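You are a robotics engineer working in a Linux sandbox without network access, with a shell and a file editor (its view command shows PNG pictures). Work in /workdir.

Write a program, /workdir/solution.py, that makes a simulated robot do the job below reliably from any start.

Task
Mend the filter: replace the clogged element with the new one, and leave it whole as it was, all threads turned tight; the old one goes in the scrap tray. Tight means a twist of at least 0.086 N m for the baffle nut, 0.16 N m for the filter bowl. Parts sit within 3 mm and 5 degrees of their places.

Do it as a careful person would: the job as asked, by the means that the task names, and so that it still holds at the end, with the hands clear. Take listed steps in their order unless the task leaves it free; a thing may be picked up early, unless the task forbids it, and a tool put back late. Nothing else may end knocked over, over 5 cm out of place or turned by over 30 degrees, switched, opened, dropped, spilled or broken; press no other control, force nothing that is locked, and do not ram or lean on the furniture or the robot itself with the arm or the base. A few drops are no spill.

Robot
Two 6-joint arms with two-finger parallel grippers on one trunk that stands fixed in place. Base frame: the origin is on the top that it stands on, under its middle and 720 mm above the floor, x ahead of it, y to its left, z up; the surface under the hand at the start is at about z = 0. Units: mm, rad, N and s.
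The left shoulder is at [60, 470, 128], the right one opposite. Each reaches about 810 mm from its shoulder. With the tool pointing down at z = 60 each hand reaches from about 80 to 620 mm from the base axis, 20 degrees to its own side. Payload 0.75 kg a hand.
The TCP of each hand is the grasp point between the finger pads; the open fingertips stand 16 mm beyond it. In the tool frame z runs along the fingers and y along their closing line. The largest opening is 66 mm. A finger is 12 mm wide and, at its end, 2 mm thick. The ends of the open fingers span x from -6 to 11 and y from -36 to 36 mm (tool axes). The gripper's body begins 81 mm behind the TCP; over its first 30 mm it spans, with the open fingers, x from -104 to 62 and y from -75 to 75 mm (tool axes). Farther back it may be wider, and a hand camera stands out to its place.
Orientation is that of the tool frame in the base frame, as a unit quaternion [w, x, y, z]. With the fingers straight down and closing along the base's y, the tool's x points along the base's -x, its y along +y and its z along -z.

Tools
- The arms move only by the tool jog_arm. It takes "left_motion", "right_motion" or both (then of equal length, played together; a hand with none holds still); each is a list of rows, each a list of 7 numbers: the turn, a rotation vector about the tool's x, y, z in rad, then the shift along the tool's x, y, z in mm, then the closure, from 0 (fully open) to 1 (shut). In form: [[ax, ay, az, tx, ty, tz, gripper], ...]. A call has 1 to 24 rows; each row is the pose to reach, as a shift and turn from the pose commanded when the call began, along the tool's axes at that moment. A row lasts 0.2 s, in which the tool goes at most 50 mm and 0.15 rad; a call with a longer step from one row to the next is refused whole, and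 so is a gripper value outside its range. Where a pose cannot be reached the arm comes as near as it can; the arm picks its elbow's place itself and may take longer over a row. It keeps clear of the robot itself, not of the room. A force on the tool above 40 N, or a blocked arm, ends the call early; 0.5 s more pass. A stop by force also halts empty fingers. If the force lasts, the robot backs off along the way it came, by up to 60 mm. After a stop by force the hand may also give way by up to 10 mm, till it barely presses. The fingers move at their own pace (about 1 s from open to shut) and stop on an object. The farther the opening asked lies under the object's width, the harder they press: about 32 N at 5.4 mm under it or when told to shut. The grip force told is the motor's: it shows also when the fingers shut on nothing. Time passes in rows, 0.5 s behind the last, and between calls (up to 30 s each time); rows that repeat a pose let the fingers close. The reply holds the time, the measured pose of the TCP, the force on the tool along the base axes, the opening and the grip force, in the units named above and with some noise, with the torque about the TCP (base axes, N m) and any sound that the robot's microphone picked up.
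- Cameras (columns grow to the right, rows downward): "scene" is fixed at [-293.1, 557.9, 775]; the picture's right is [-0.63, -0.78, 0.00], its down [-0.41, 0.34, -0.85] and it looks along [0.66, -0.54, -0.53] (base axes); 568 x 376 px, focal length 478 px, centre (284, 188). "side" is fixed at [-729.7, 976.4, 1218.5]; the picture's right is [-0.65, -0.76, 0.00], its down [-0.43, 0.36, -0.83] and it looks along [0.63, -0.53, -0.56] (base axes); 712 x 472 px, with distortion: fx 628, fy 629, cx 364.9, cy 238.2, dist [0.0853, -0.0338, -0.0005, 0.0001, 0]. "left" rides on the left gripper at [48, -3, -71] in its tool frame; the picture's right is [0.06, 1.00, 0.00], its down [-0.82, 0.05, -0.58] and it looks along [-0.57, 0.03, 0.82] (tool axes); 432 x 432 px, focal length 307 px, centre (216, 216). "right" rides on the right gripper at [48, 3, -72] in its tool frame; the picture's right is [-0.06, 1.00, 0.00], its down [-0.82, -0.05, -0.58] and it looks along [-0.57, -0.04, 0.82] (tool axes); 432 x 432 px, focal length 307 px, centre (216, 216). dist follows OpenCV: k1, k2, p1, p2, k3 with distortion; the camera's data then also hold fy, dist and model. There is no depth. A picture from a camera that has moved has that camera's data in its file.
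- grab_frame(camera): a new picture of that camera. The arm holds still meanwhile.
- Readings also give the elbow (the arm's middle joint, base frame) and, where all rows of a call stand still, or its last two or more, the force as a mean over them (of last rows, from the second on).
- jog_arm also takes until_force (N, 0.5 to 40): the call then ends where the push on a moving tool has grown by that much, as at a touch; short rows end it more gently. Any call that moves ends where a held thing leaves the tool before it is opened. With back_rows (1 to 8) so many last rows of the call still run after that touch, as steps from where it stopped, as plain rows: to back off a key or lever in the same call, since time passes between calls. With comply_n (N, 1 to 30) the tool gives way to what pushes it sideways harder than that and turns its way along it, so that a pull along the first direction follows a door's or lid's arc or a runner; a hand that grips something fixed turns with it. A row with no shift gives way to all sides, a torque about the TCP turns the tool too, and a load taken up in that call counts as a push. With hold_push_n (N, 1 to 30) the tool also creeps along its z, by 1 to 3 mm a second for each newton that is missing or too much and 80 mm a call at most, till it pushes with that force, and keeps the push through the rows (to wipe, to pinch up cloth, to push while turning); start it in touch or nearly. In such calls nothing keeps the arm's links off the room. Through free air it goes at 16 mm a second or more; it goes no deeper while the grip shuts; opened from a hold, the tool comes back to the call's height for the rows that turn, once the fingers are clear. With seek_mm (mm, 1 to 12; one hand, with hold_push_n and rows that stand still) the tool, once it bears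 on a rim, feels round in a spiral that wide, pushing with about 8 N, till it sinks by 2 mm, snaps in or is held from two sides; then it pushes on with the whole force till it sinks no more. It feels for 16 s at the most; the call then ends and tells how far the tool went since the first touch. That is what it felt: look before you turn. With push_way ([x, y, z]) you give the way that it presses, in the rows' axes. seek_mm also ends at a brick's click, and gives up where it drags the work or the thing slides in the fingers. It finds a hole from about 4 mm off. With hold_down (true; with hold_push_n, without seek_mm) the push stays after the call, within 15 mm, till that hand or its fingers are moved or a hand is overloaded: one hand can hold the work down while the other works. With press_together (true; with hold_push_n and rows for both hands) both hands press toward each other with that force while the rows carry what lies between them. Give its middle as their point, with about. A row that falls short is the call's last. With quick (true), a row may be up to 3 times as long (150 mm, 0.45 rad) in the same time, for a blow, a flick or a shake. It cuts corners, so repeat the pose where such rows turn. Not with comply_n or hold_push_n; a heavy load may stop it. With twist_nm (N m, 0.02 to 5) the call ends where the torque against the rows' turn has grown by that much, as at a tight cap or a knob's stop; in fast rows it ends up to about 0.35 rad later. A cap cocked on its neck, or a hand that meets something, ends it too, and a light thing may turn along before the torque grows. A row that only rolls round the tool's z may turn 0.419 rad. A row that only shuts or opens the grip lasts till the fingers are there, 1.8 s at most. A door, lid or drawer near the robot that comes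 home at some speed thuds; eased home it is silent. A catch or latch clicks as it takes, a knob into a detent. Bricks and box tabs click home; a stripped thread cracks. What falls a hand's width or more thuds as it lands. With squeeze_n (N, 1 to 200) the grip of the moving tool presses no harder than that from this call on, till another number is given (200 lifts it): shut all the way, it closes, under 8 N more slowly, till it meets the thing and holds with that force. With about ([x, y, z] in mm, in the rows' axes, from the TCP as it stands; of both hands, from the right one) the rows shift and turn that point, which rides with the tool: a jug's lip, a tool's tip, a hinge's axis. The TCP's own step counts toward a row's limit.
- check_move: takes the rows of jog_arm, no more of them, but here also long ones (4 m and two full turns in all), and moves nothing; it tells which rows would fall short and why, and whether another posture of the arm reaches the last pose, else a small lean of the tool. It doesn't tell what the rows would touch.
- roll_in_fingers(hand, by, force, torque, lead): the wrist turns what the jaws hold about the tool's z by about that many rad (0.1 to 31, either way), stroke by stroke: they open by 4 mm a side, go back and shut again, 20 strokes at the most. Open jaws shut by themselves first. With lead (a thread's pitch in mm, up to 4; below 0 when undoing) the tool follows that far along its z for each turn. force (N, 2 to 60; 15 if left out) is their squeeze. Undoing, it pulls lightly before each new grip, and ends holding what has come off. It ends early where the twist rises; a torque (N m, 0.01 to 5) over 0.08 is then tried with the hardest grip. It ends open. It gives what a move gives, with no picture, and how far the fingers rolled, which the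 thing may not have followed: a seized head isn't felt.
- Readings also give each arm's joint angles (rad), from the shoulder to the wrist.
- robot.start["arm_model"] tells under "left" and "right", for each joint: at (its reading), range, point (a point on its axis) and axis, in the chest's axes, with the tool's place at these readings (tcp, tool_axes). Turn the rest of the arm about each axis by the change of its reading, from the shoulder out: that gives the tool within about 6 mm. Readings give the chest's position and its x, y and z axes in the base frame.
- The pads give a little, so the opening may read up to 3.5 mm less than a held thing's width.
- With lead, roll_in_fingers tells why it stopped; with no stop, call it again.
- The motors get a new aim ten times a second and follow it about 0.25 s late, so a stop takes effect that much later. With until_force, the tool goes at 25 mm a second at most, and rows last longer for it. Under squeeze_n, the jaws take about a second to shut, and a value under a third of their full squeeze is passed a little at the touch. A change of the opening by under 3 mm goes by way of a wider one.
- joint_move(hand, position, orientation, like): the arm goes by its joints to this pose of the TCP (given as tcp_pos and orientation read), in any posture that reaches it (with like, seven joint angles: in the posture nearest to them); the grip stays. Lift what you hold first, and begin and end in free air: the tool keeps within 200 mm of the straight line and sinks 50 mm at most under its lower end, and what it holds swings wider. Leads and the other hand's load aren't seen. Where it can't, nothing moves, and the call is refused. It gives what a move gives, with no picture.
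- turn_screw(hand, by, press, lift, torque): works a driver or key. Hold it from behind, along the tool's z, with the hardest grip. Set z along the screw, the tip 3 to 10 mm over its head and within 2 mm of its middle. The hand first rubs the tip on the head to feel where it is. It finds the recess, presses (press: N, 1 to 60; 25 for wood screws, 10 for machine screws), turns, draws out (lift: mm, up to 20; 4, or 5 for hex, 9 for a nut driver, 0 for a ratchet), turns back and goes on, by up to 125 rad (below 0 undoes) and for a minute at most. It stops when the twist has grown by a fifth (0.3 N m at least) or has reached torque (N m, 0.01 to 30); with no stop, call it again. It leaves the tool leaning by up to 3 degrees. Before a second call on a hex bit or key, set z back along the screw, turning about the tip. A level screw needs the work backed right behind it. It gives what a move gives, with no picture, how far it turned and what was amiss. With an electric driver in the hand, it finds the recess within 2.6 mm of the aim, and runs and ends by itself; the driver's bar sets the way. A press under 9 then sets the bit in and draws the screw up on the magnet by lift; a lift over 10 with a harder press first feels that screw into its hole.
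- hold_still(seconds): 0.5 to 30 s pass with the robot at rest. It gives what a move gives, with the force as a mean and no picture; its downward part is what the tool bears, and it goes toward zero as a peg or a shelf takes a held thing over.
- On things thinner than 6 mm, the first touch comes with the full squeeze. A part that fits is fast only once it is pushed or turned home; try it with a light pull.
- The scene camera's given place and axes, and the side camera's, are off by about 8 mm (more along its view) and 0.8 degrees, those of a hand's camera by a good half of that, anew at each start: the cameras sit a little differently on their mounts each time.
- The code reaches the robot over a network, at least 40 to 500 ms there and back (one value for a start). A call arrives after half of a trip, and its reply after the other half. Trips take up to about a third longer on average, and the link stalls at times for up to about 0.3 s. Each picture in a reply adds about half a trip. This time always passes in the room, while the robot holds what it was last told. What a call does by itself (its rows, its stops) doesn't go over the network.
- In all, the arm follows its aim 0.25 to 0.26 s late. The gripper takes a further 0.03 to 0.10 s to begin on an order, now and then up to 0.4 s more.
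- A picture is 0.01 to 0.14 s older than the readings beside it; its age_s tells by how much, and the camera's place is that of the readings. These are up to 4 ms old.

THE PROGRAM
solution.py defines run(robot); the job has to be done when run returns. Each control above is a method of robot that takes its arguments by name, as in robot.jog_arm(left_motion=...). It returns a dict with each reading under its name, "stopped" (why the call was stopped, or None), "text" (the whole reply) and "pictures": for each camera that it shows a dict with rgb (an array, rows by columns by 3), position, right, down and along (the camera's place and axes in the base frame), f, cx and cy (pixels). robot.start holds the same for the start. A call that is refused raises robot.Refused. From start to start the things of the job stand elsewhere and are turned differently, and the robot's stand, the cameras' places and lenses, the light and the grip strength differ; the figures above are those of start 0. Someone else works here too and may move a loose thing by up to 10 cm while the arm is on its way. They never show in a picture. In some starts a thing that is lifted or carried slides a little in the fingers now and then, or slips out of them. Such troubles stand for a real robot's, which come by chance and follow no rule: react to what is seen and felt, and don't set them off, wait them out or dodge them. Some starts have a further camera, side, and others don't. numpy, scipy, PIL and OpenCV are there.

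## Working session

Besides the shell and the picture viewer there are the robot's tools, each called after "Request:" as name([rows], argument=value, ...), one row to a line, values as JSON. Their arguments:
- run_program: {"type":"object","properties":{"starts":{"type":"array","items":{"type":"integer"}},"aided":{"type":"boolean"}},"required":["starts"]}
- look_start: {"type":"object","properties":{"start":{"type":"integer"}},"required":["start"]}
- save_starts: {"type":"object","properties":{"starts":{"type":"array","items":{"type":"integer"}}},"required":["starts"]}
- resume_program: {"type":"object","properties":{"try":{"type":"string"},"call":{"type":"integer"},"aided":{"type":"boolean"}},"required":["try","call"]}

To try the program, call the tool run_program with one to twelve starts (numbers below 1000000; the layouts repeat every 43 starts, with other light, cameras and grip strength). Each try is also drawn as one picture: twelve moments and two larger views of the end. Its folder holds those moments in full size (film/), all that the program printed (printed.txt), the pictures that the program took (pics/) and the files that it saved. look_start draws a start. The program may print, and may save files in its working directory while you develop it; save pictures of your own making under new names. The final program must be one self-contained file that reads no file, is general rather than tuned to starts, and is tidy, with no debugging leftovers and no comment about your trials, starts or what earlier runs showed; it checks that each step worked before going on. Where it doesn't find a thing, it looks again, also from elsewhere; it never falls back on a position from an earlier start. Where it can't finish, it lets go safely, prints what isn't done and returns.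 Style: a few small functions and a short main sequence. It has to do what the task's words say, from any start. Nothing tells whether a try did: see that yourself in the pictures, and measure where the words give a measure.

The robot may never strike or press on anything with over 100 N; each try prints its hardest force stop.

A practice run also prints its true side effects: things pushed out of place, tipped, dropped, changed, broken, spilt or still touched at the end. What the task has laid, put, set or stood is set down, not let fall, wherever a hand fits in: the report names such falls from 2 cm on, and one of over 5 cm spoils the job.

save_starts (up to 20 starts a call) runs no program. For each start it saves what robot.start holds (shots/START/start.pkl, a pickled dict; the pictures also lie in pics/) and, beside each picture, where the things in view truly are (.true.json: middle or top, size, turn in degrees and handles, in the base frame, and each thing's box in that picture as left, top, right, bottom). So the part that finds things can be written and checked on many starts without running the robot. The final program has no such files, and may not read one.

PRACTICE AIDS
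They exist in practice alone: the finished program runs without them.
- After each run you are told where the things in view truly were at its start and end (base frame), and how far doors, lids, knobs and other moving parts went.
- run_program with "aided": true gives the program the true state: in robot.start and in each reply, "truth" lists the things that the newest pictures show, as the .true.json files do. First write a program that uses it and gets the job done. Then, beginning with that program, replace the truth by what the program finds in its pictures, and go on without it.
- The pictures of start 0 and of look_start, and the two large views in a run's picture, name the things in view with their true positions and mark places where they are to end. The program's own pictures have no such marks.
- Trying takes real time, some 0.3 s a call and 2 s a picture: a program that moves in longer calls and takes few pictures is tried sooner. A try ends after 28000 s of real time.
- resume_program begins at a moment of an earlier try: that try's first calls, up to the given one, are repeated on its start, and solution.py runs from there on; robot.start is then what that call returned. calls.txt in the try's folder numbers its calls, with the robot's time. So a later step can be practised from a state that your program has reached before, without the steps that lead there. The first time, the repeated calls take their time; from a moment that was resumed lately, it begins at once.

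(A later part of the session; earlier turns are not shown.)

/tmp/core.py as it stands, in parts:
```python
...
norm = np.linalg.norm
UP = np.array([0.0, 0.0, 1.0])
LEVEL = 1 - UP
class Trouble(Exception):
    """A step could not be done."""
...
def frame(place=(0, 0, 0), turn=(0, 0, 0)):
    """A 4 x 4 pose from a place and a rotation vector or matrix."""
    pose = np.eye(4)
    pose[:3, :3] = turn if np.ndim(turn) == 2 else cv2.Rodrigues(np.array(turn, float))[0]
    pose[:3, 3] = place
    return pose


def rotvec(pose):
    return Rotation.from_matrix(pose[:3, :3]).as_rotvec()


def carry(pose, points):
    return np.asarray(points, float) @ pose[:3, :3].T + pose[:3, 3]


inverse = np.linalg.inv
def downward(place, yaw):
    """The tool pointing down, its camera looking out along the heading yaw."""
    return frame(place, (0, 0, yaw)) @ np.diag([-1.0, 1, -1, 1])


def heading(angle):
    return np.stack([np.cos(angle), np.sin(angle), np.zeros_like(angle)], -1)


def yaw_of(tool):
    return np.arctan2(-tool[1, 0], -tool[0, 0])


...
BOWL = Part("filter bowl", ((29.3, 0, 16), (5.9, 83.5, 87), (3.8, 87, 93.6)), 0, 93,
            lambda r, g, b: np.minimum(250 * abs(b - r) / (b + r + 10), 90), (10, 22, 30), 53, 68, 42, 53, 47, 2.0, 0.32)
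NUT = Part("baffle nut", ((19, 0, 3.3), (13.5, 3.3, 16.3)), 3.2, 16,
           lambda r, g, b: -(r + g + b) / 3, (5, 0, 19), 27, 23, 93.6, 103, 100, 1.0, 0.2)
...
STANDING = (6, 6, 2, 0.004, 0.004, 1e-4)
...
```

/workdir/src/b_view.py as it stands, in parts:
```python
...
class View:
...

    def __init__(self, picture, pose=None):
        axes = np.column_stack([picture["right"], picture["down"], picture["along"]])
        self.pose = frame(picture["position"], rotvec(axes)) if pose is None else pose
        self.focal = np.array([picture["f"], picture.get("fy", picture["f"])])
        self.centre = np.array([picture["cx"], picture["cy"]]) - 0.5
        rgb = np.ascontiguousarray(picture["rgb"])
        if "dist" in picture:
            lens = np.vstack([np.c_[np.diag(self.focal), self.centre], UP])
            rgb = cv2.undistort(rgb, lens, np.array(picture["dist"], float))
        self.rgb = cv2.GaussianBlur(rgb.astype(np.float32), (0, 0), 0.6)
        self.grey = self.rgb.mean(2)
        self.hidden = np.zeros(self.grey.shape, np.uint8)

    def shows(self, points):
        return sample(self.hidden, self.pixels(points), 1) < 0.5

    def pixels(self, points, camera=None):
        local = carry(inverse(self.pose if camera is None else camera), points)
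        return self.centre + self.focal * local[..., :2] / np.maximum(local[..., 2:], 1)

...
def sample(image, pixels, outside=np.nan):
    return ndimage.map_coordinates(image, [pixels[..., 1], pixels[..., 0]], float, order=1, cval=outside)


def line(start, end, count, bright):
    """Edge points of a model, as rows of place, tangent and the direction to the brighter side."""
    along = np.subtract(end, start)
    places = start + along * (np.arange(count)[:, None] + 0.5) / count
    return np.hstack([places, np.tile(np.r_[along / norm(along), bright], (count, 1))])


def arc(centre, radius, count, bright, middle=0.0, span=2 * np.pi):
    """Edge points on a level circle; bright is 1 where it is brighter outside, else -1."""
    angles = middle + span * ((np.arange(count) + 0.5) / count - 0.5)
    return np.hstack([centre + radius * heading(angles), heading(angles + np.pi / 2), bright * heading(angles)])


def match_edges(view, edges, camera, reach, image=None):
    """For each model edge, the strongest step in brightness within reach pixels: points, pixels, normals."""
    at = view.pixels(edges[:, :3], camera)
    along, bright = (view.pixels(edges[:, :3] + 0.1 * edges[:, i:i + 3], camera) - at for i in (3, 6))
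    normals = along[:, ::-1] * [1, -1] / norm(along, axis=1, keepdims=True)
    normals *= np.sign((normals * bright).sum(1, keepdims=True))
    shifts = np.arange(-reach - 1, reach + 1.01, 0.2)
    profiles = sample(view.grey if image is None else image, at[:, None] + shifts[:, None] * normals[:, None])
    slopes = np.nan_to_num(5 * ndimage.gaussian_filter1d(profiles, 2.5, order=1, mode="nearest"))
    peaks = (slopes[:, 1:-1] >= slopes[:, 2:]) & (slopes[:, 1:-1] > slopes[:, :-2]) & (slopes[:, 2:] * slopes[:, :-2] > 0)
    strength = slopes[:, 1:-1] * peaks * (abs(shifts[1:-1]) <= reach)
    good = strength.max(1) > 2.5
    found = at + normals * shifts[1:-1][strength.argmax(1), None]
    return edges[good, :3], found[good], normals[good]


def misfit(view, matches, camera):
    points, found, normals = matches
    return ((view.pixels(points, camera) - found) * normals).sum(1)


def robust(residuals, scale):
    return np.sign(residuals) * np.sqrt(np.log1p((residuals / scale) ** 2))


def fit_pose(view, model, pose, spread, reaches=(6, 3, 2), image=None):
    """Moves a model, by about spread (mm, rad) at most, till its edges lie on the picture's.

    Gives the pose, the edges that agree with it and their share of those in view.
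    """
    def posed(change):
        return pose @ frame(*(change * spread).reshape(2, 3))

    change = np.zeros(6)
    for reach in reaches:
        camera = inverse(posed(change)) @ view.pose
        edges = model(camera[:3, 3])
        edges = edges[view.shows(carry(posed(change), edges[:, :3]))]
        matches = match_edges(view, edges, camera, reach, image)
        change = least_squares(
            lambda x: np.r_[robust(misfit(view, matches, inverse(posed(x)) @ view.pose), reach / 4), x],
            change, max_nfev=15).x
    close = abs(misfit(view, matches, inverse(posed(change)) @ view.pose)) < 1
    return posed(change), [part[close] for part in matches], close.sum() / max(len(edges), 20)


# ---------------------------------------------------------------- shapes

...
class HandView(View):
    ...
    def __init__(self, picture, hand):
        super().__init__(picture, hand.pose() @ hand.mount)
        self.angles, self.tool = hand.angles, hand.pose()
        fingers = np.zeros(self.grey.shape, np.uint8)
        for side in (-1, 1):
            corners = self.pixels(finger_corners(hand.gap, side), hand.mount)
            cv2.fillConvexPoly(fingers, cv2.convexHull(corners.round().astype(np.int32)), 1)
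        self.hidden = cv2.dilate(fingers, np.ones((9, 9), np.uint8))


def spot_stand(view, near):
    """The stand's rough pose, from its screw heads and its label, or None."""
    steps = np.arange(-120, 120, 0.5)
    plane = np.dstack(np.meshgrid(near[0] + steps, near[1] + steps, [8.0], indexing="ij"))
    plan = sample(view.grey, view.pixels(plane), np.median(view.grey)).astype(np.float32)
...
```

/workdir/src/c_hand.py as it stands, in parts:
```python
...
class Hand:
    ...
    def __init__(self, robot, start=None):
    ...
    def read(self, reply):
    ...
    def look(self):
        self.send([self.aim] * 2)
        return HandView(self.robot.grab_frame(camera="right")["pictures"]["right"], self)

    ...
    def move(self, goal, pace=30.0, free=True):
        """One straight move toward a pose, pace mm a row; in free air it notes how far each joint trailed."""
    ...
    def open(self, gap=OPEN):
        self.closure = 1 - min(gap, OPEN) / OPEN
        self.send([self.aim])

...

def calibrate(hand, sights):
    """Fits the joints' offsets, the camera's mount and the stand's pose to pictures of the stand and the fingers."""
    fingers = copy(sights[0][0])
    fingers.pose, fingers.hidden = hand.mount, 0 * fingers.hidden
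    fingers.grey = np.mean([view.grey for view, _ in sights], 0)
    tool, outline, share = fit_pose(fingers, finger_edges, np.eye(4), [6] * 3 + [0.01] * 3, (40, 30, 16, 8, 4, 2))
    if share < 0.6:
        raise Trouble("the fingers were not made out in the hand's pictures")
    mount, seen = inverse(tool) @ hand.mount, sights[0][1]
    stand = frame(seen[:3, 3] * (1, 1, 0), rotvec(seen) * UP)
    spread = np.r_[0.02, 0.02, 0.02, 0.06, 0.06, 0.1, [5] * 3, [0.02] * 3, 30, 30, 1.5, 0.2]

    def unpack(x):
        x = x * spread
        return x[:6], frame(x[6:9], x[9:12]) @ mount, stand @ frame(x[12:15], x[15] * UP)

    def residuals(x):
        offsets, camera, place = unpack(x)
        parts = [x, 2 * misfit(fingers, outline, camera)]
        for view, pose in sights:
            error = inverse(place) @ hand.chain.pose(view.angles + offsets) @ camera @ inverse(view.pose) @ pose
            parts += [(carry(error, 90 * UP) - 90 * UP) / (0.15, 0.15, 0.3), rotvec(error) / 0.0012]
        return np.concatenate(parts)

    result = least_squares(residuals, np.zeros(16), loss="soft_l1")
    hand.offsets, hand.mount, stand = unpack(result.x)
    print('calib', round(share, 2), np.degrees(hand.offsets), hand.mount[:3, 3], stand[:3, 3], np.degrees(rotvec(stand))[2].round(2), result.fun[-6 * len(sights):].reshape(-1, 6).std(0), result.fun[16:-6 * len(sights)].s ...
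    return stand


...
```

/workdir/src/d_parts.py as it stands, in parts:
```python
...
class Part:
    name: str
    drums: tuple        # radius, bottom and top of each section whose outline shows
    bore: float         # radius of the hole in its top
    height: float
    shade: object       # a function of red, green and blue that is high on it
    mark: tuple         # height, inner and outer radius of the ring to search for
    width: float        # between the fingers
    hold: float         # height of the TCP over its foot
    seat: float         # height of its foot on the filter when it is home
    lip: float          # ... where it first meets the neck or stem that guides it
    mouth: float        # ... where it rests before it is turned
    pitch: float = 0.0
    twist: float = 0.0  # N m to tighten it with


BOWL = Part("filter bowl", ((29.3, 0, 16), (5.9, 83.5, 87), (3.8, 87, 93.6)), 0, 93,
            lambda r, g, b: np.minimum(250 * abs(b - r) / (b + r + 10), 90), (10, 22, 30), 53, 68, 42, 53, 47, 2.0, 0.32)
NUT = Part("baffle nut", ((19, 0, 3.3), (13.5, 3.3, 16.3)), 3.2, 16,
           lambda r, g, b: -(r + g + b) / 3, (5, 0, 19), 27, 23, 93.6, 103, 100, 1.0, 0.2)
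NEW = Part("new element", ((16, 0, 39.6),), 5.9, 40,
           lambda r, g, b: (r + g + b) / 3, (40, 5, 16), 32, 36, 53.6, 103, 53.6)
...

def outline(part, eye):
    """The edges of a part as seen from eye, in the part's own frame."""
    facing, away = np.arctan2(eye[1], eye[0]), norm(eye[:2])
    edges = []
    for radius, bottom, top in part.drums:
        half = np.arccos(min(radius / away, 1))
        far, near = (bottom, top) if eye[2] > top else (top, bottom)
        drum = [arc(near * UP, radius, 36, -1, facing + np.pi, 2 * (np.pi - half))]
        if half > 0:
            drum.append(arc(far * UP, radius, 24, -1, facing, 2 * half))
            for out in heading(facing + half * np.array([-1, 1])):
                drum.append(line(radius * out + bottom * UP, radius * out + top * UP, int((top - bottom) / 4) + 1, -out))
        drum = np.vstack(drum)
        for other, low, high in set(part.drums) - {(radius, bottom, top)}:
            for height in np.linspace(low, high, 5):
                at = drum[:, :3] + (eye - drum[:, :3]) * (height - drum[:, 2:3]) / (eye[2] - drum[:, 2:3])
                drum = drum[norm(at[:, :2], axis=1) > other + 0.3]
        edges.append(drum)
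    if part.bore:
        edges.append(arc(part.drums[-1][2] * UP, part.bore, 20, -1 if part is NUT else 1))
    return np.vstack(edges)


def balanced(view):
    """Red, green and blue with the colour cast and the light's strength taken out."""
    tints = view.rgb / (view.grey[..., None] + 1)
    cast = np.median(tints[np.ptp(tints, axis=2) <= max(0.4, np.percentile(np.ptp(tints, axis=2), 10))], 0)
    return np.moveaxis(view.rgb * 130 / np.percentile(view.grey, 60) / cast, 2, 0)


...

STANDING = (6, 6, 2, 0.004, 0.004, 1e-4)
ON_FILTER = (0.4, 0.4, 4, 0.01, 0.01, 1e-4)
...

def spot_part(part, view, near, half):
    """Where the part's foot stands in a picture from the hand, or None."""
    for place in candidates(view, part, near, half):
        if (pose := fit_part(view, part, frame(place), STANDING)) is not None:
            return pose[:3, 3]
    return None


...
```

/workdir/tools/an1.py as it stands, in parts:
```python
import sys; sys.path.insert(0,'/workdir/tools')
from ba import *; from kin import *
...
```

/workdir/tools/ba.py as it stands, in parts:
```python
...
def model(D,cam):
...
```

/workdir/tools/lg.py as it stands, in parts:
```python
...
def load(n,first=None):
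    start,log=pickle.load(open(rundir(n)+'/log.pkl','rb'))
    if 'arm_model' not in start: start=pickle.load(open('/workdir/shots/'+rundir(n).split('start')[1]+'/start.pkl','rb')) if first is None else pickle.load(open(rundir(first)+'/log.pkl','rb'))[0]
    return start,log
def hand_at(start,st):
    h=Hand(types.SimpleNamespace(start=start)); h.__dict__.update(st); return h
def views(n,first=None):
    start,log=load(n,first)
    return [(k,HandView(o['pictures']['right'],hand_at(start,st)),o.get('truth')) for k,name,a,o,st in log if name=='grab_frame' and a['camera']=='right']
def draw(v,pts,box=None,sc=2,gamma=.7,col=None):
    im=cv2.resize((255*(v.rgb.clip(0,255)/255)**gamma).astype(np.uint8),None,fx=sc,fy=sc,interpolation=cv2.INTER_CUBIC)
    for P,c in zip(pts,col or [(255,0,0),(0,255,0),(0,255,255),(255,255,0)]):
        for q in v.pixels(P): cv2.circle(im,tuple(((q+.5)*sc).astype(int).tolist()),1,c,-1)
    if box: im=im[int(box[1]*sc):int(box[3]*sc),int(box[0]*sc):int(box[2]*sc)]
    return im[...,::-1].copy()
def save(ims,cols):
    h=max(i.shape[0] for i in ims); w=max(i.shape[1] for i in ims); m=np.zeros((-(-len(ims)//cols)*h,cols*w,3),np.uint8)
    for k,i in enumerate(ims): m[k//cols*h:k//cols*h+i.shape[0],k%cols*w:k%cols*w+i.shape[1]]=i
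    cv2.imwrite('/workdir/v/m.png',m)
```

View /workdir/v/m.png

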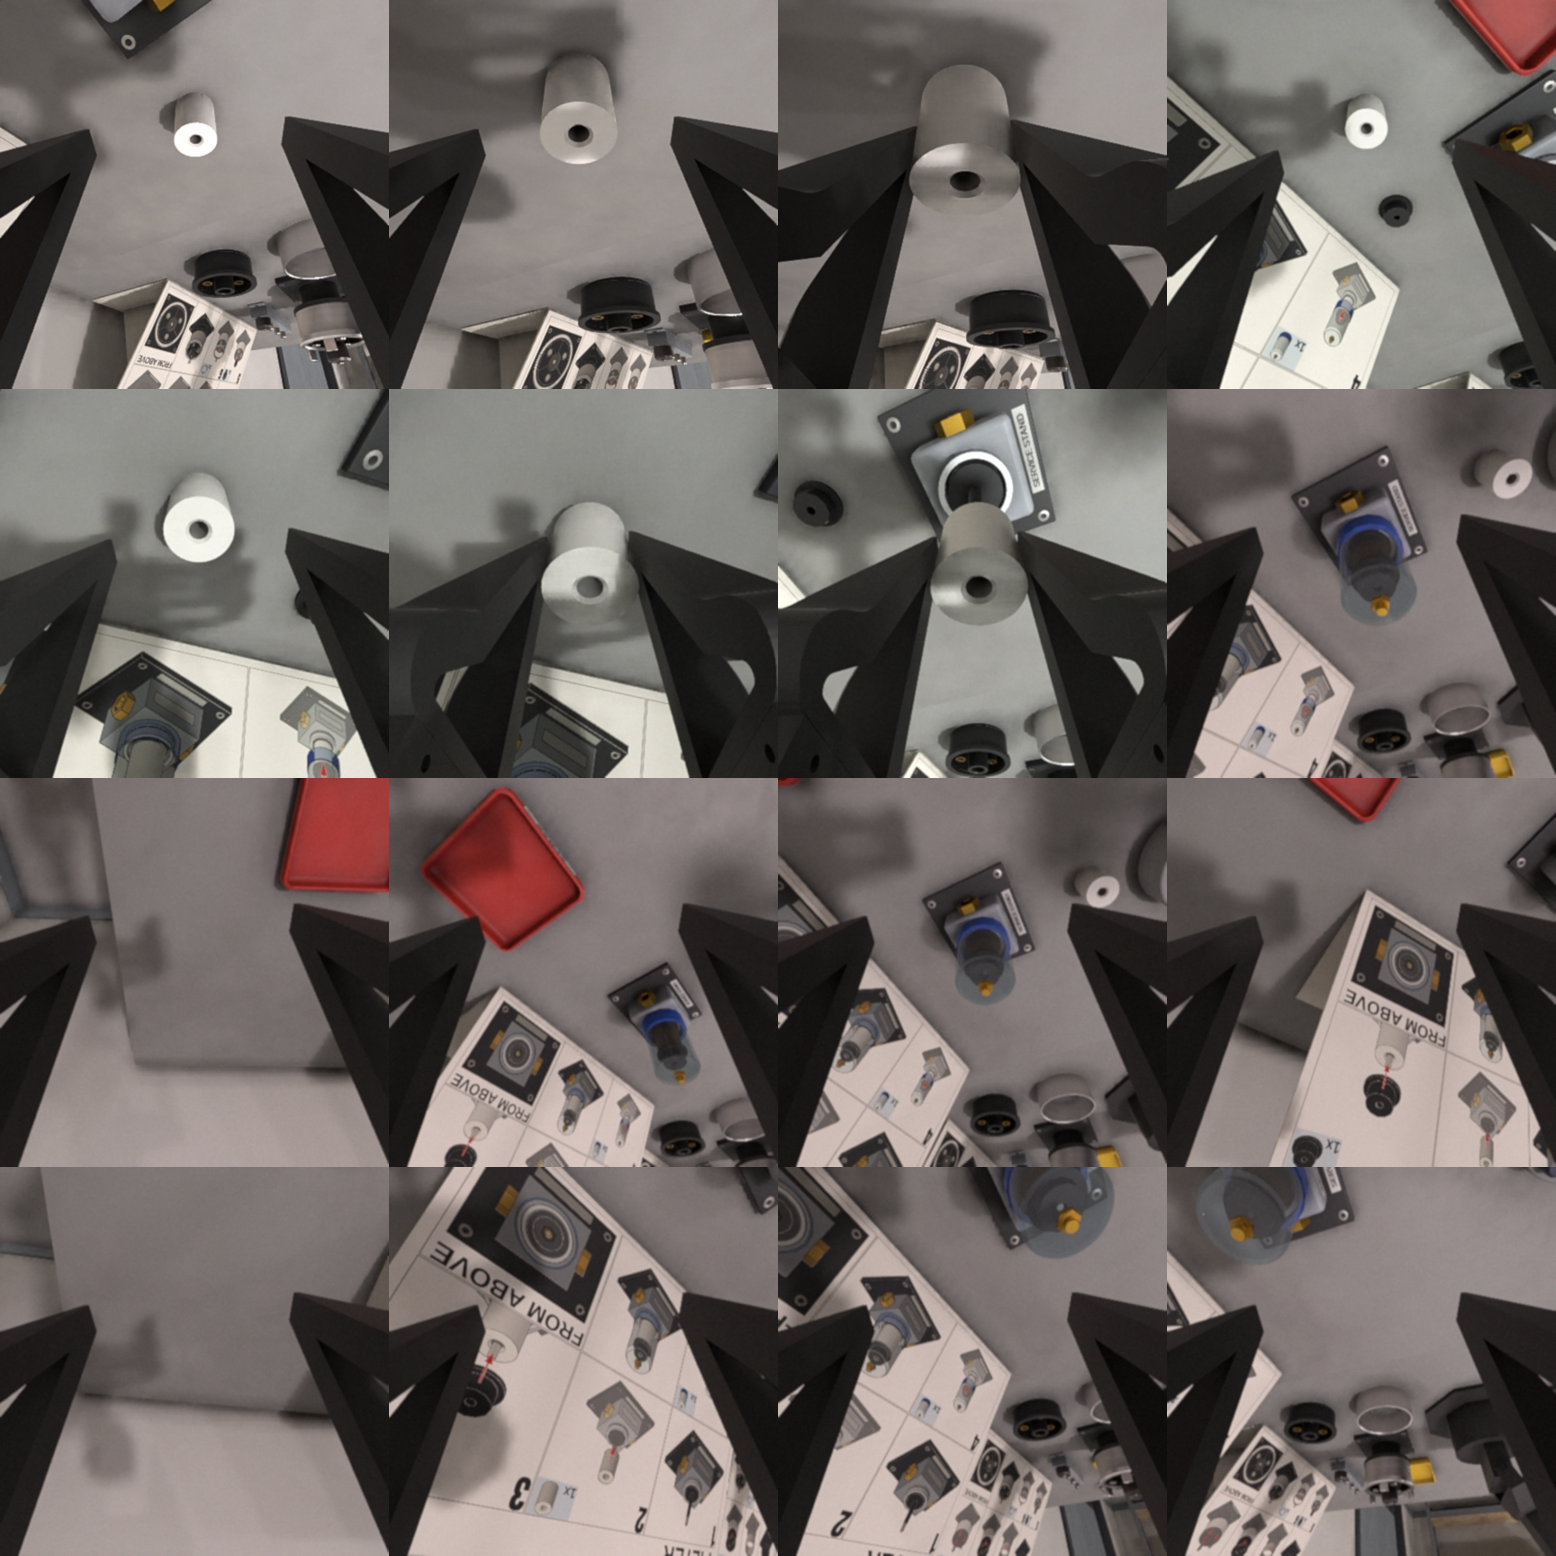

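```bash
cd /workdir && python3 - <<'E'
s=open('src/b_view.py').read()
a=s.index('def match_edges'); b=s.index('def misfit')
s=s[:a]+'''def project(view, edges, camera):
    """The edges' pixels, their normals (to the brighter side) and which of them may be brighter on either side."""
    at = view.pixels(edges[:, :3], camera)
    along, bright = (view.pixels(edges[:, :3] + 0.1 * edges[:, i:i + 3], camera) - at for i in (3, 6))
    normals = along[:, ::-1] * [1, -1] / (norm(along, axis=1, keepdims=True) + 1e-9)
    return at, np.where((normals * bright).sum(1, keepdims=True) < 0, -normals, normals), ~edges[:, 6:].any(1)


def match_edges(view, edges, camera, reach, image):
    """For each model edge, the strongest step in the image within reach pixels: points, pixels, normals."""
    at, normals, either = project(view, edges, camera)
    shifts = np.arange(-reach - 1, reach + 1.01, 0.2)
    profiles = sample(image, at[:, None] + shifts[:, None] * normals[:, None])
    slopes = np.nan_to_num(5 * ndimage.gaussian_filter1d(profiles, 2.5, order=1, mode="nearest"))
    slopes[either] = abs(slopes[either])
    peaks = (slopes[:, 1:-1] >= slopes[:, 2:]) & (slopes[:, 1:-1] > slopes[:, :-2]) & (slopes[:, 2:] * slopes[:, :-2] > 0)
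    strength = slopes[:, 1:-1] * peaks * (abs(shifts[1:-1]) <= reach)
    good = strength.max(1) > 2
    found = at + normals * shifts[1:-1][strength.argmax(1), None]
    return edges[good, :3], found[good], normals[good]


'''+s[b:]
a=s.index('def fit_pose'); b=s.index('# ---------------------------------------------------------------- shapes')
s=s[:a]+'''def rough_change(view, edges, pose, spread, image):
    """The change of pose, in units of spread, that a narrowing random search finds to put the edges on the image's."""
    camera, random = inverse(pose) @ view.pose, np.random.default_rng(0)
    _, normals, either = project(view, edges, camera)
    changes = np.zeros((20, 6))
    for blur, scale in ((4, 1), (3, 0.35), (2, 0.15), (1.5, 0.06)):
        changes = np.repeat(changes, 60, 0) + scale * random.normal(size=(1200, 6))
        turns = Rotation.from_rotvec(changes[:, 3:] * spread[3:]).as_matrix()
        at = view.pixels(edges[:, :3] @ turns.transpose(0, 2, 1) + (changes * spread)[:, None, :3], camera)
        slopes = np.stack([sample(ndimage.gaussian_filter(image, blur, order), at, 0) for order in ((0, 1), (1, 0))], -1)
        agree = (slopes * normals).sum(2) / (norm(slopes, axis=2) + 1.5 / blur)
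        score = (np.where(either, abs(agree), np.maximum(agree, 0)) ** 4).sum(1) - 0.003 * len(edges) * (changes ** 2).sum(1)
        changes = changes[np.argsort(-score)[:20]]
    return changes[0]


def fit_pose(view, model, pose, spread, image, reaches=(5, 3, 2), search=False):
    """Moves a model, by about spread (mm, rad) at most, till its edges lie on the image's.

    Gives the pose, the edges that agree with it and their share of those in view.
    """
    def posed(change):
        return pose @ frame(*(change * spread).reshape(2, 3))

    def camera(change):
        return inverse(posed(change)) @ view.pose

    def shown(change):
        edges = model(camera(change)[:3, 3])
        return edges[view.shows(carry(posed(change), edges[:, :3]))]

    change = np.zeros(6)
    if search:
        change = rough_change(view, shown(change), pose, spread, image)
    for reach in reaches:
        edges = shown(change)
        matches = match_edges(view, edges, camera(change), reach, image)
        change = least_squares(lambda x: np.r_[robust(misfit(view, matches, camera(x)), reach / 4), x], change, max_nfev=15).x
    close = abs(misfit(view, matches, camera(change))) < 1.2
    return posed(change), [part[close] for part in matches], close.sum() / max(len(edges), 40)


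'''+s[b:]
s=s.replace("bright is 1 where it is brighter outside, else -1.","bright is 1 where it is brighter outside, -1 inside, 0 for either.")
s=s.replace('''        super().__init__(picture, hand.pose() @ hand.mount)
        self.angles, self.tool = hand.angles, hand.pose()
''','''        super().__init__(picture)
        self.angles = hand.angles
        self.follow(hand)
''').replace('''        self.hidden = cv2.dilate(fingers, np.ones((9, 9), np.uint8))
''','''        self.hidden = cv2.dilate(fingers, np.ones((9, 9), np.uint8))

    def follow(self, hand):
        """Takes the camera's pose from the hand's present calibration."""
        self.tool = hand.chain.pose(self.angles + hand.offsets)
        self.pose = self.tool @ hand.mount
''').replace("def __init__(self, picture, pose=None):","def __init__(self, picture):").replace(" if pose is None else pose\n        self.focal","\n        self.focal")
open('src/b_view.py','w').write(s)

s=open('src/c_hand.py').read()
a=s.index('def calibrate')
s=s[:a]+'''def see_fingers(hand, views):
    """Corrects the camera's mount by the fingers' outline; gives a function for any mount's misfit to it."""
    fingers = copy(views[0])
    fingers.pose, fingers.hidden = hand.mount, 0 * fingers.hidden
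    image = np.mean([view.grey for view in views], 0)
    tool, matches, share = fit_pose(fingers, finger_edges, np.eye(4), [6] * 3 + [0.01] * 3, image, (40, 30, 16, 8, 4, 2))
    print('fingers', round(share, 2)) #D
    if share < 0.6:
        raise Trouble("the fingers were not made out in the hand's pictures")
    hand.mount = inverse(tool) @ hand.mount
    return partial(misfit, fingers, matches)


def calibrate(hand, sights, fingers):
    """Fits the joints' offsets, the camera's mount and the stand's pose to sights of the stand and the fingers."""
    seen = sights[0][0].pose @ sights[0][1]
    stand, mount = frame(seen[:3, 3] * LEVEL, rotvec(seen) * UP), hand.mount
    spread = np.r_[0.02, 0.015, 0.015, 0.08, 0.05, 0.1, [5] * 3, [0.02] * 3, 80, 80, 2, 0.2]

    def unpack(x):
        x = x * spread
        return x[:6], frame(x[6:9], x[9:12]) @ mount, stand @ frame(x[12:15], x[15] * UP)

    def residuals(x):
        offsets, camera, place = unpack(x)
        parts = [x, robust(fingers(camera), 0.5)]
        for view, sight in sights:
            error = inverse(place) @ hand.chain.pose(view.angles + offsets) @ camera @ sight
            off = np.r_[(carry(error, 90 * UP) - 90 * UP) / (0.15, 0.15, 0.3), rotvec(error) / 0.0015]
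            parts.append(3 * robust(off, 3 * max(1, norm(sight[:3, 3]) / 290) ** 2))
        return np.concatenate(parts)

    result = least_squares(residuals, np.r_[hand.offsets / spread[:6], np.zeros(10)])
    hand.offsets, hand.mount, stand = unpack(result.x)
    print('calib', len(sights), np.degrees(hand.offsets), hand.mount[:3, 3], stand[:3, 3], np.degrees(rotvec(stand))[2].round(2), result.fun[-6 * len(sights):].reshape(-1, 6).std(0), result.fun[16:-6 * len(sights)].std().round(2)) #D
    return stand


def sight(view, guess, spread, reaches):
    """The stand's pose in the camera's frame, or None if it isn't seen well."""
    pose, matches, share = fit_pose(view, stand_edges, guess, [spread] * 3 + [spread / 100] * 3, view.grey, reaches)
    return inverse(view.pose) @ pose if share > 0.72 and len(matches[0]) > 100 else None


def survey(hand, near):
    """Pictures of the stand from all sides, each with the stand's pose in it or None."""
    sights = []
    for yaw, back, height in ((0.6, 50, 230), (-0.5, 35, 185), (0.3, 45, 185), (1.1, 30, 185),
                              (1.9, 45, 185), (2.7, 35, 185), (1.2, 70, 200)):
        hand.move(downward(near - back * heading(yaw) + height * UP, yaw))
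        view = hand.look()
        rough = spot_stand(view, near)
        sights.append((view, None if rough is None else sight(view, rough, 10, (8, 8, 6, 4, 2, 2))))
        if sights[-1][1] is not None:
            near = carry(view.pose @ sights[-1][1], 60 * UP) * LEVEL
    return sights

'''
open('src/c_hand.py','w').write(s)

s=open('src/d_parts.py').read()
a=s.index('STANDING ='); b=s.index('def spot_part')
s=s[:a]+'''STANDING = np.array([4, 4, 1.5, 0.004, 0.004, 1e-4])
ON_FILTER = np.array([0.4, 0.4, 4, 0.01, 0.01, 1e-4])
HELD = np.array([4, 0.4, 6, 0.008, 0.08, 1e-4])


def fit_part(view, part, pose, spread):
    """The part's pose near the given one, or None if the picture doesn't show it there."""
    pose, _, share = fit_pose(view, partial(outline, part), pose, spread, part.shade(*balanced(view)), search=True)
    print('      fit', part.name, round(share, 2), pose[:3, 3], np.degrees(pose[:2, 2])) #D
    return pose if share > 0.6 else None


'''+s[b:]
a=s.index('def outline'); b=s.index('def balanced')
s=s[:a]+'''def outline(part, eye):
    """The edges of a part as seen from eye, in the part's own frame."""
    facing, away = np.arctan2(eye[1], eye[0]), norm(eye[:2])
    inside = 0 if part is NEW else -1
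    edges = []
    for radius, bottom, top in part.drums:
        half = np.arccos(min(radius / away, 1))
        far, near = (bottom, top) if eye[2] > top else (top, bottom)
        drum = [arc(near * UP, radius, 36, inside, facing + np.pi, 2 * (np.pi + inside * half))]
        if half > 0:
            drum.append(arc(far * UP, radius, 20, inside, facing, 2 * half))
            for out in heading(facing + half * np.array([-1, 1])):
                drum.append(line(radius * out + bottom * UP, radius * out + top * UP, int((top - bottom) / 5) + 1, inside * out))
        drum = np.vstack(drum)
        for other, low, high in set(part.drums) - {(radius, bottom, top)}:
            for height in np.linspace(low, high, 5):
                at = drum[:, :3] + (eye - drum[:, :3]) * (height - drum[:, 2:3]) / (eye[2] - drum[:, 2:3])
                drum = drum[norm(at[:, :2], axis=1) > other + 0.3]
        edges.append(drum)
    if part.bore:
        edges.append(arc(part.bore[1] * UP, part.bore[0], 24, inside or 1))
    return np.vstack(edges)


'''+s[b:]
s=s.replace("(13.5, 3.3, 16.3)), 3.2, 16","(13.5, 3.3, 16.3)), (3.2, 16.3), 16").replace("((16, 0, 39.6),), 5.9, 40","((16, 0, 39.6),), (4.3, 39), 40").replace("93.6)), 0, 93","93.6)), (), 93").replace("bore=0","bore=()").replace("bore: float         # radius of the hole in its top","bore: tuple         # radius and height of the hole in its top")
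open('src/d_parts.py','w').write(s)
E
cat > /tmp/a.py <<'E'
import sys,time; sys.path.insert(0,'/workdir/tools')
from lg import *
for n,S in (((15,1),(290,-80,0)),((15,5),(240,-25,0)),((15,23),(233,-20,0))):
    start,log=load(n); V=[v for k,v,t in views(n)[:15]]; sights=[]
    hand=hand_at(start,log[0][4]); t0=time.time()
    for v in V[:7]:
        r=spot_stand(v,np.array(S,float))
        if r is not None and (s:=sight(v,r,10,(8,8,6,4,2,2))) is not None: sights.append((v,s))
    f=see_fingers(hand,V[:7])
    st=calibrate(hand,sights,f)
    for sub in (V[:7],V):
        sights=[]
        for v in sub:
            v.follow(hand)
            if (s:=sight(v,st,3,(5,3,2,2))) is not None: sights.append((v,s))
        st=calibrate(hand,sights,f)
    for v,s in sights:
        v.follow(hand); e=inverse(st)@v.pose@s; print('   ',V.index(v),carry(e,90*UP)-90*UP,np.degrees(rotvec(e)))
    print(time.time()-t0)
E
python3 /tmp/a.py
```

```text
fingers 0.9
calib 6 [ 0.12 -0.26  1.38 -8.14 -1.01  1.61] [ 42.52   4.93 -73.55] [301.32 -88.5   -1.43] -2.49 [2.74 2.82 2.31 2.55 3.17 1.37] 0.47
calib 7 [-0.01  0.63  0.24 -8.04 -0.65  0.93] [ 42.85   4.93 -73.44] [303.   -84.58  -1.84] -1.94 [1.8  2.18 0.81 1.5  1.96 0.7 ] 0.43
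calib 10 [ 0.    0.77 -0.17 -8.12 -0.41  1.14] [ 42.74   4.85 -73.45] [303.8  -83.98  -0.77] -2.18 [1.88 2.41 1.18 1.58 1.39 0.86] 0.46
    0 [ 0.09 -0.59  0.05] [-0.05 -0.08 -0.09]
    1 [-0.31 -0.1  -0.15] [0.16 0.15 0.04]
    2 [0.09 0.42 0.58] [ 0.07 -0.04 -0.02]
    3 [-0.4  -0.28  0.32] [-0.01 -0.09  0.02]
    4 [ 0.27 -0.31 -0.2 ] [0.16 0.48 0.16]
    5 [-0.03  0.4  -0.13] [-0.4   0.14  0.02]
    6 [0.01 0.65 0.08] [0.05 0.14 0.02]
    8 [ 0.74  0.19 -0.31] [-0.28  0.12 -0.23]
    9 [ 1.04  0.16 -0.01] [ 0.32 -0.02 -0.08]
    10 [-0.85 -2.58 -1.85] [-0.05  0.26 -0.17]
7.121447324752808
fingers 1.0
calib 7 [ 0.07  0.88 -0.29 -7.51  1.87 -3.25] [ 53.36   1.9  -78.44] [246.38 -30.76  -0.72] -1.93 [3.52 2.5  1.86 2.4  3.51 1.26] 0.32
calib 7 [ 0.01  0.57  0.26 -7.59  1.81 -2.44] [ 53.32   1.63 -78.56] [246.72 -33.86  -1.14] -2.7 [2.49 0.95 0.78 1.27 2.07 0.98] 0.33
calib 9 [-0.01  0.52 -0.05 -7.57  2.05 -3.12] [ 53.32   1.78 -78.58] [246.86 -33.17   0.86] -2.12 [2.3  1.91 1.18 1.72 1.97 0.9 ] 0.36
    0 [ 0.4  -0.22 -0.28] [-0.04  0.2  -0.04]
    1 [ 0.12 -0.12  0.07] [0.13 0.02 0.04]
    2 [-0.02  0.26  0.28] [-0.02 -0.02 -0.04]
    3 [-0.21  0.    0.37] [-0.01  0.01 -0.08]
    4 [-0.51 -0.22  0.28] [ 0.12 -0.03  0.15]
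    5 [-2.49 -0.78 -0.13] [ 0.56 -1.24  0.12]
    6 [ 0.01  0.58 -0.17] [-0.14  0.15 -0.09]
    8 [ 0.6   0.67 -2.38] [-0.47  0.17 -0.1 ]
    9 [ 0.33  0.42 -0.71] [-0.15  0.05 -0.07]
6.022805213928223
fingers 0.88
calib 5 [-0.05 -0.57  0.17  3.75 -1.6  -0.38] [ 44.22   3.01 -67.79] [228.98 -12.93  -0.65] 0.98 [0.71 1.18 0.84 0.95 1.32 0.31] 0.51
calib 7 [ 0.   -0.47  0.08  3.77 -1.58 -0.24] [ 44.3    2.94 -67.73] [228.75 -12.44  -0.73] 0.92 [1.   1.26 1.48 0.73 1.23 0.52] 0.5
calib 9 [-0.   -0.6  -0.17  3.78 -1.2  -0.38] [ 44.27   2.98 -67.75] [228.42 -12.89   1.56] 1.08 [1.   1.78 1.38 0.71 1.25 0.59] 0.5
    0 [ 0.12 -0.11 -0.93] [-0.16  0.11  0.  ]
    1 [-0.15 -0.33 -0.24] [ 0.03 -0.1  -0.03]
    2 [ 0.14 -0.01 -0.11] [0.06 0.17 0.  ]
    3 [-0.06  0.05 -0.03] [-0.05  0.01 -0.07]
    4 [-0.24 -0.09  0.71] [-0.05 -0.21 -0.01]
    5 [ 0.24 -0.13  0.96] [0.   0.01 0.09]
    6 [-0.17  0.51  0.02] [ 0.08 -0.15 -0.03]
    8 [ 0.31  1.86 -0.31] [-0.16  0.29  0.23]
    9 [ 0.17  0.67 -0.22] [-0.08 -0.03  0.04]
4.846553325653076
```

```bash
cd /workdir && sed -i 's/spread = np.r_\[0.02, 0.015, 0.015, 0.08, 0.05, 0.1, \[5\] \* 3, \[0.02\] \* 3, 80, 80, 2, 0.2\]/spread = np.r_[0.02, 0.025, 0.025, 0.08, 0.05, 0.1, [5] * 3, [0.02] * 3, 80, 80, 0.3, 0.2]/' src/c_hand.py && python3 /tmp/a.py | grep calib; cat > /tmp/b.py <<'E'
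import sys,time; sys.path.insert(0,'/workdir/tools')
from lg import *
ims=[]
def show(v,part,pose,sp):
    t=time.time(); pose,m,sh=fit_pose(v, partial(outline, part), pose, sp, part.shade(*balanced(v)), search=True)
    h=inverse(v.tool)@pose; print(part.name,round(sh,2),pose[:3,3],np.degrees(pose[:2,2]),'held',h[:3,3],np.degrees(h[:2,2]),round(time.time()-t,2))
    eye=(inverse(pose)@v.pose)[:3,3]; P=carry(pose,outline(part,eye)[:,:3]); q=v.pixels(P); c=(q.max(0)+q.min(0))/2; r=np.ptp(q,axis=0).max()*.62
    ims.append(draw(v,[P],box=(max(c[0]-r,0),max(c[1]-r,0),c[0]+r,c[1]+r),sc=190/r,gamma=.8))
H=lambda v,p:v.tool@inverse(downward(p.hold*UP,0))
V=[v for k,v,t in views((15,1))]
show(V[-4],NEW,frame((334,30,0)),STANDING); show(V[-3],NEW,frame((334,30,0)),STANDING); show(V[-2],NEW,frame((334,33,17),yaw_of(V[-2].tool)*UP),HELD)
V=[v for k,v,t in views((15,5))]
show(V[-5],NEW,frame((328,-160,0)),STANDING); show(V[-4],NEW,frame((328,-160,0)),STANDING)
for v in V[-3:-1]: show(v,NEW,H(v,NEW),HELD)
V=[v for k,v,t in views((15,23))]
show(V[9],NEW,frame((100,-12,0)),STANDING)
for n,ks in (((15,1),(152,157)),((15,5),(142,148))):
    for k,v,t in views(n):
        if k in ks: show(v,NUT,H(v,NUT),HELD)
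for n,ks in (((15,1),(82,87)),((15,5),(77,82))):
    for k,v,t in views(n):
        if k in ks: show(v,BOWL,H(v,BOWL),HELD)
save(ims,4)
E
python3 /tmp/b.py
```

```text
calib 6 [ 0.12 -0.59  1.58 -8.16 -0.94  1.63] [ 42.45   4.94 -73.59] [300.87 -89.81  -0.08] -2.53 [2.72 2.86 2.35 2.58 3.07 1.37] 0.48
calib 7 [-0.01  0.18  0.54 -8.15 -0.61  1.05] [ 42.66   4.99 -73.46] [302.95 -86.34  -0.04] -2.08 [1.15 2.29 0.91 1.47 1.69 0.76] 0.45
calib 10 [-0.    0.87 -0.44 -8.06 -0.14  1.12] [ 42.88   4.79 -73.46] [303.51 -83.79  -0.06] -2.19 [2.1  2.45 1.1  1.55 1.59 0.74] 0.46
calib 7 [ 0.08  0.87 -0.4  -7.51  1.99 -3.25] [ 53.35   1.9  -78.45] [246.38 -30.78  -0.04] -1.94 [3.5  2.53 1.86 2.4  3.52 1.26] 0.32
calib 7 [ 0.01  0.45  0.26 -7.58  1.93 -2.52] [ 53.31   1.66 -78.57] [246.52 -34.29  -0.08] -2.65 [2.46 0.94 0.8  1.27 2.08 0.93] 0.33
calib 9 [-0.01  0.57  0.02 -7.57  1.95 -3.07] [ 53.34   1.74 -78.57] [246.94 -33.11   0.06] -2.16 [2.35 1.76 1.16 1.55 1.86 0.88] 0.37
calib 5 [-0.05 -0.62  0.12  3.75 -1.51 -0.41] [ 44.21   3.02 -67.79] [228.9  -13.07  -0.03] 1.0 [0.73 1.17 0.84 0.96 1.33 0.31] 0.51
calib 7 [ 0.   -0.5  -0.    3.77 -1.47 -0.27] [ 44.29   2.95 -67.74] [228.66 -12.57  -0.04] 0.96 [0.98 1.25 1.48 0.76 1.22 0.52] 0.51
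calib 9 [-0.   -0.57  0.06  3.78 -1.46 -0.39] [ 44.27   2.98 -67.73] [228.45 -12.81   0.1 ] 1.08 [1.06 1.79 1.37 0.71 1.26 0.61] 0.5
new element 0.97 [334.12  31.66   1.86] [-0.13 -0.16] held [-32.24   0.38 156.31] [-15.18   0.06] 0.24
new element 0.86 [334.    33.15   3.05] [-0.08 -0.17] held [ 7.46 -0.07 72.12] [-15.51   0.4 ] 0.27
new element 0.7 [334.54  33.7   19.  ] [0.31 0.65] held [ 9.64 -0.12 32.97] [-16.61   0.25] 0.24
new element 0.97 [ 325.81 -161.8     0.39] [-0.17 -0.17] held [-27.67  -1.36 161.03] [0.13 0.28] 0.19
new element 0.96 [ 325.06 -160.99    0.  ] [-0.17  0.03] held [ 0.23 -0.41 76.66] [0.11 0.17] 0.18
new element 0.82 [ 324.27 -163.84   17.72] [0.37 0.4 ] held [-1.55  0.19 34.68] [ 0.21 -0.16] 0.2
new element 0.9 [243.01 -29.43 116.1 ] [-0.6  -1.62] held [-1.29  0.13 33.76] [1.58 0.07] 0.22
new element 0.91 [ 98.83 -14.59   0.67] [-0.08 -0.1 ] held [-61.05 130.7  245.87] [ 0.52 -0.52] 0.22
baffle nut 0.82 [296.75 -90.03 128.2 ] [3.25 2.28] held [-0.98 -0.03 21.75] [3.66 0.42] 0.18
baffle nut 0.88 [169.89 -80.38  23.82] [-0.08  0.24] held [-0.79 -0.12 21.34] [3.77 0.69] 0.17
baffle nut 0.9 [242.38 -32.37 121.63] [2.69 3.8 ] held [-3.69 -0.11 24.91] [4.34 0.2 ] 0.15
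baffle nut 1.0 [370.5  -59.07  28.78] [0.84 0.9 ] held [-1.9  -0.2  22.84] [2.95 0.07] 0.14
filter bowl 0.78 [295.95 -88.64 127.93] [0.77 0.22] held [-0.57 -0.14 67.22] [0.8  0.23] 0.32
filter bowl 0.86 [ 226.87 -226.03   18.37] [0.54 1.2 ] held [ 0.96 -0.42 72.42] [-0.84  0.47] 0.32
filter bowl 0.77 [243.73 -31.37 128.04] [1.12 1.15] held [-2.24 -0.32 67.02] [1.47 0.31] 0.29
filter bowl 0.84 [ 284.06 -291.78   26.06] [-0.1  -0.11] held [-1.52 -0.28 66.43] [1.31 0.2 ] 0.26
```

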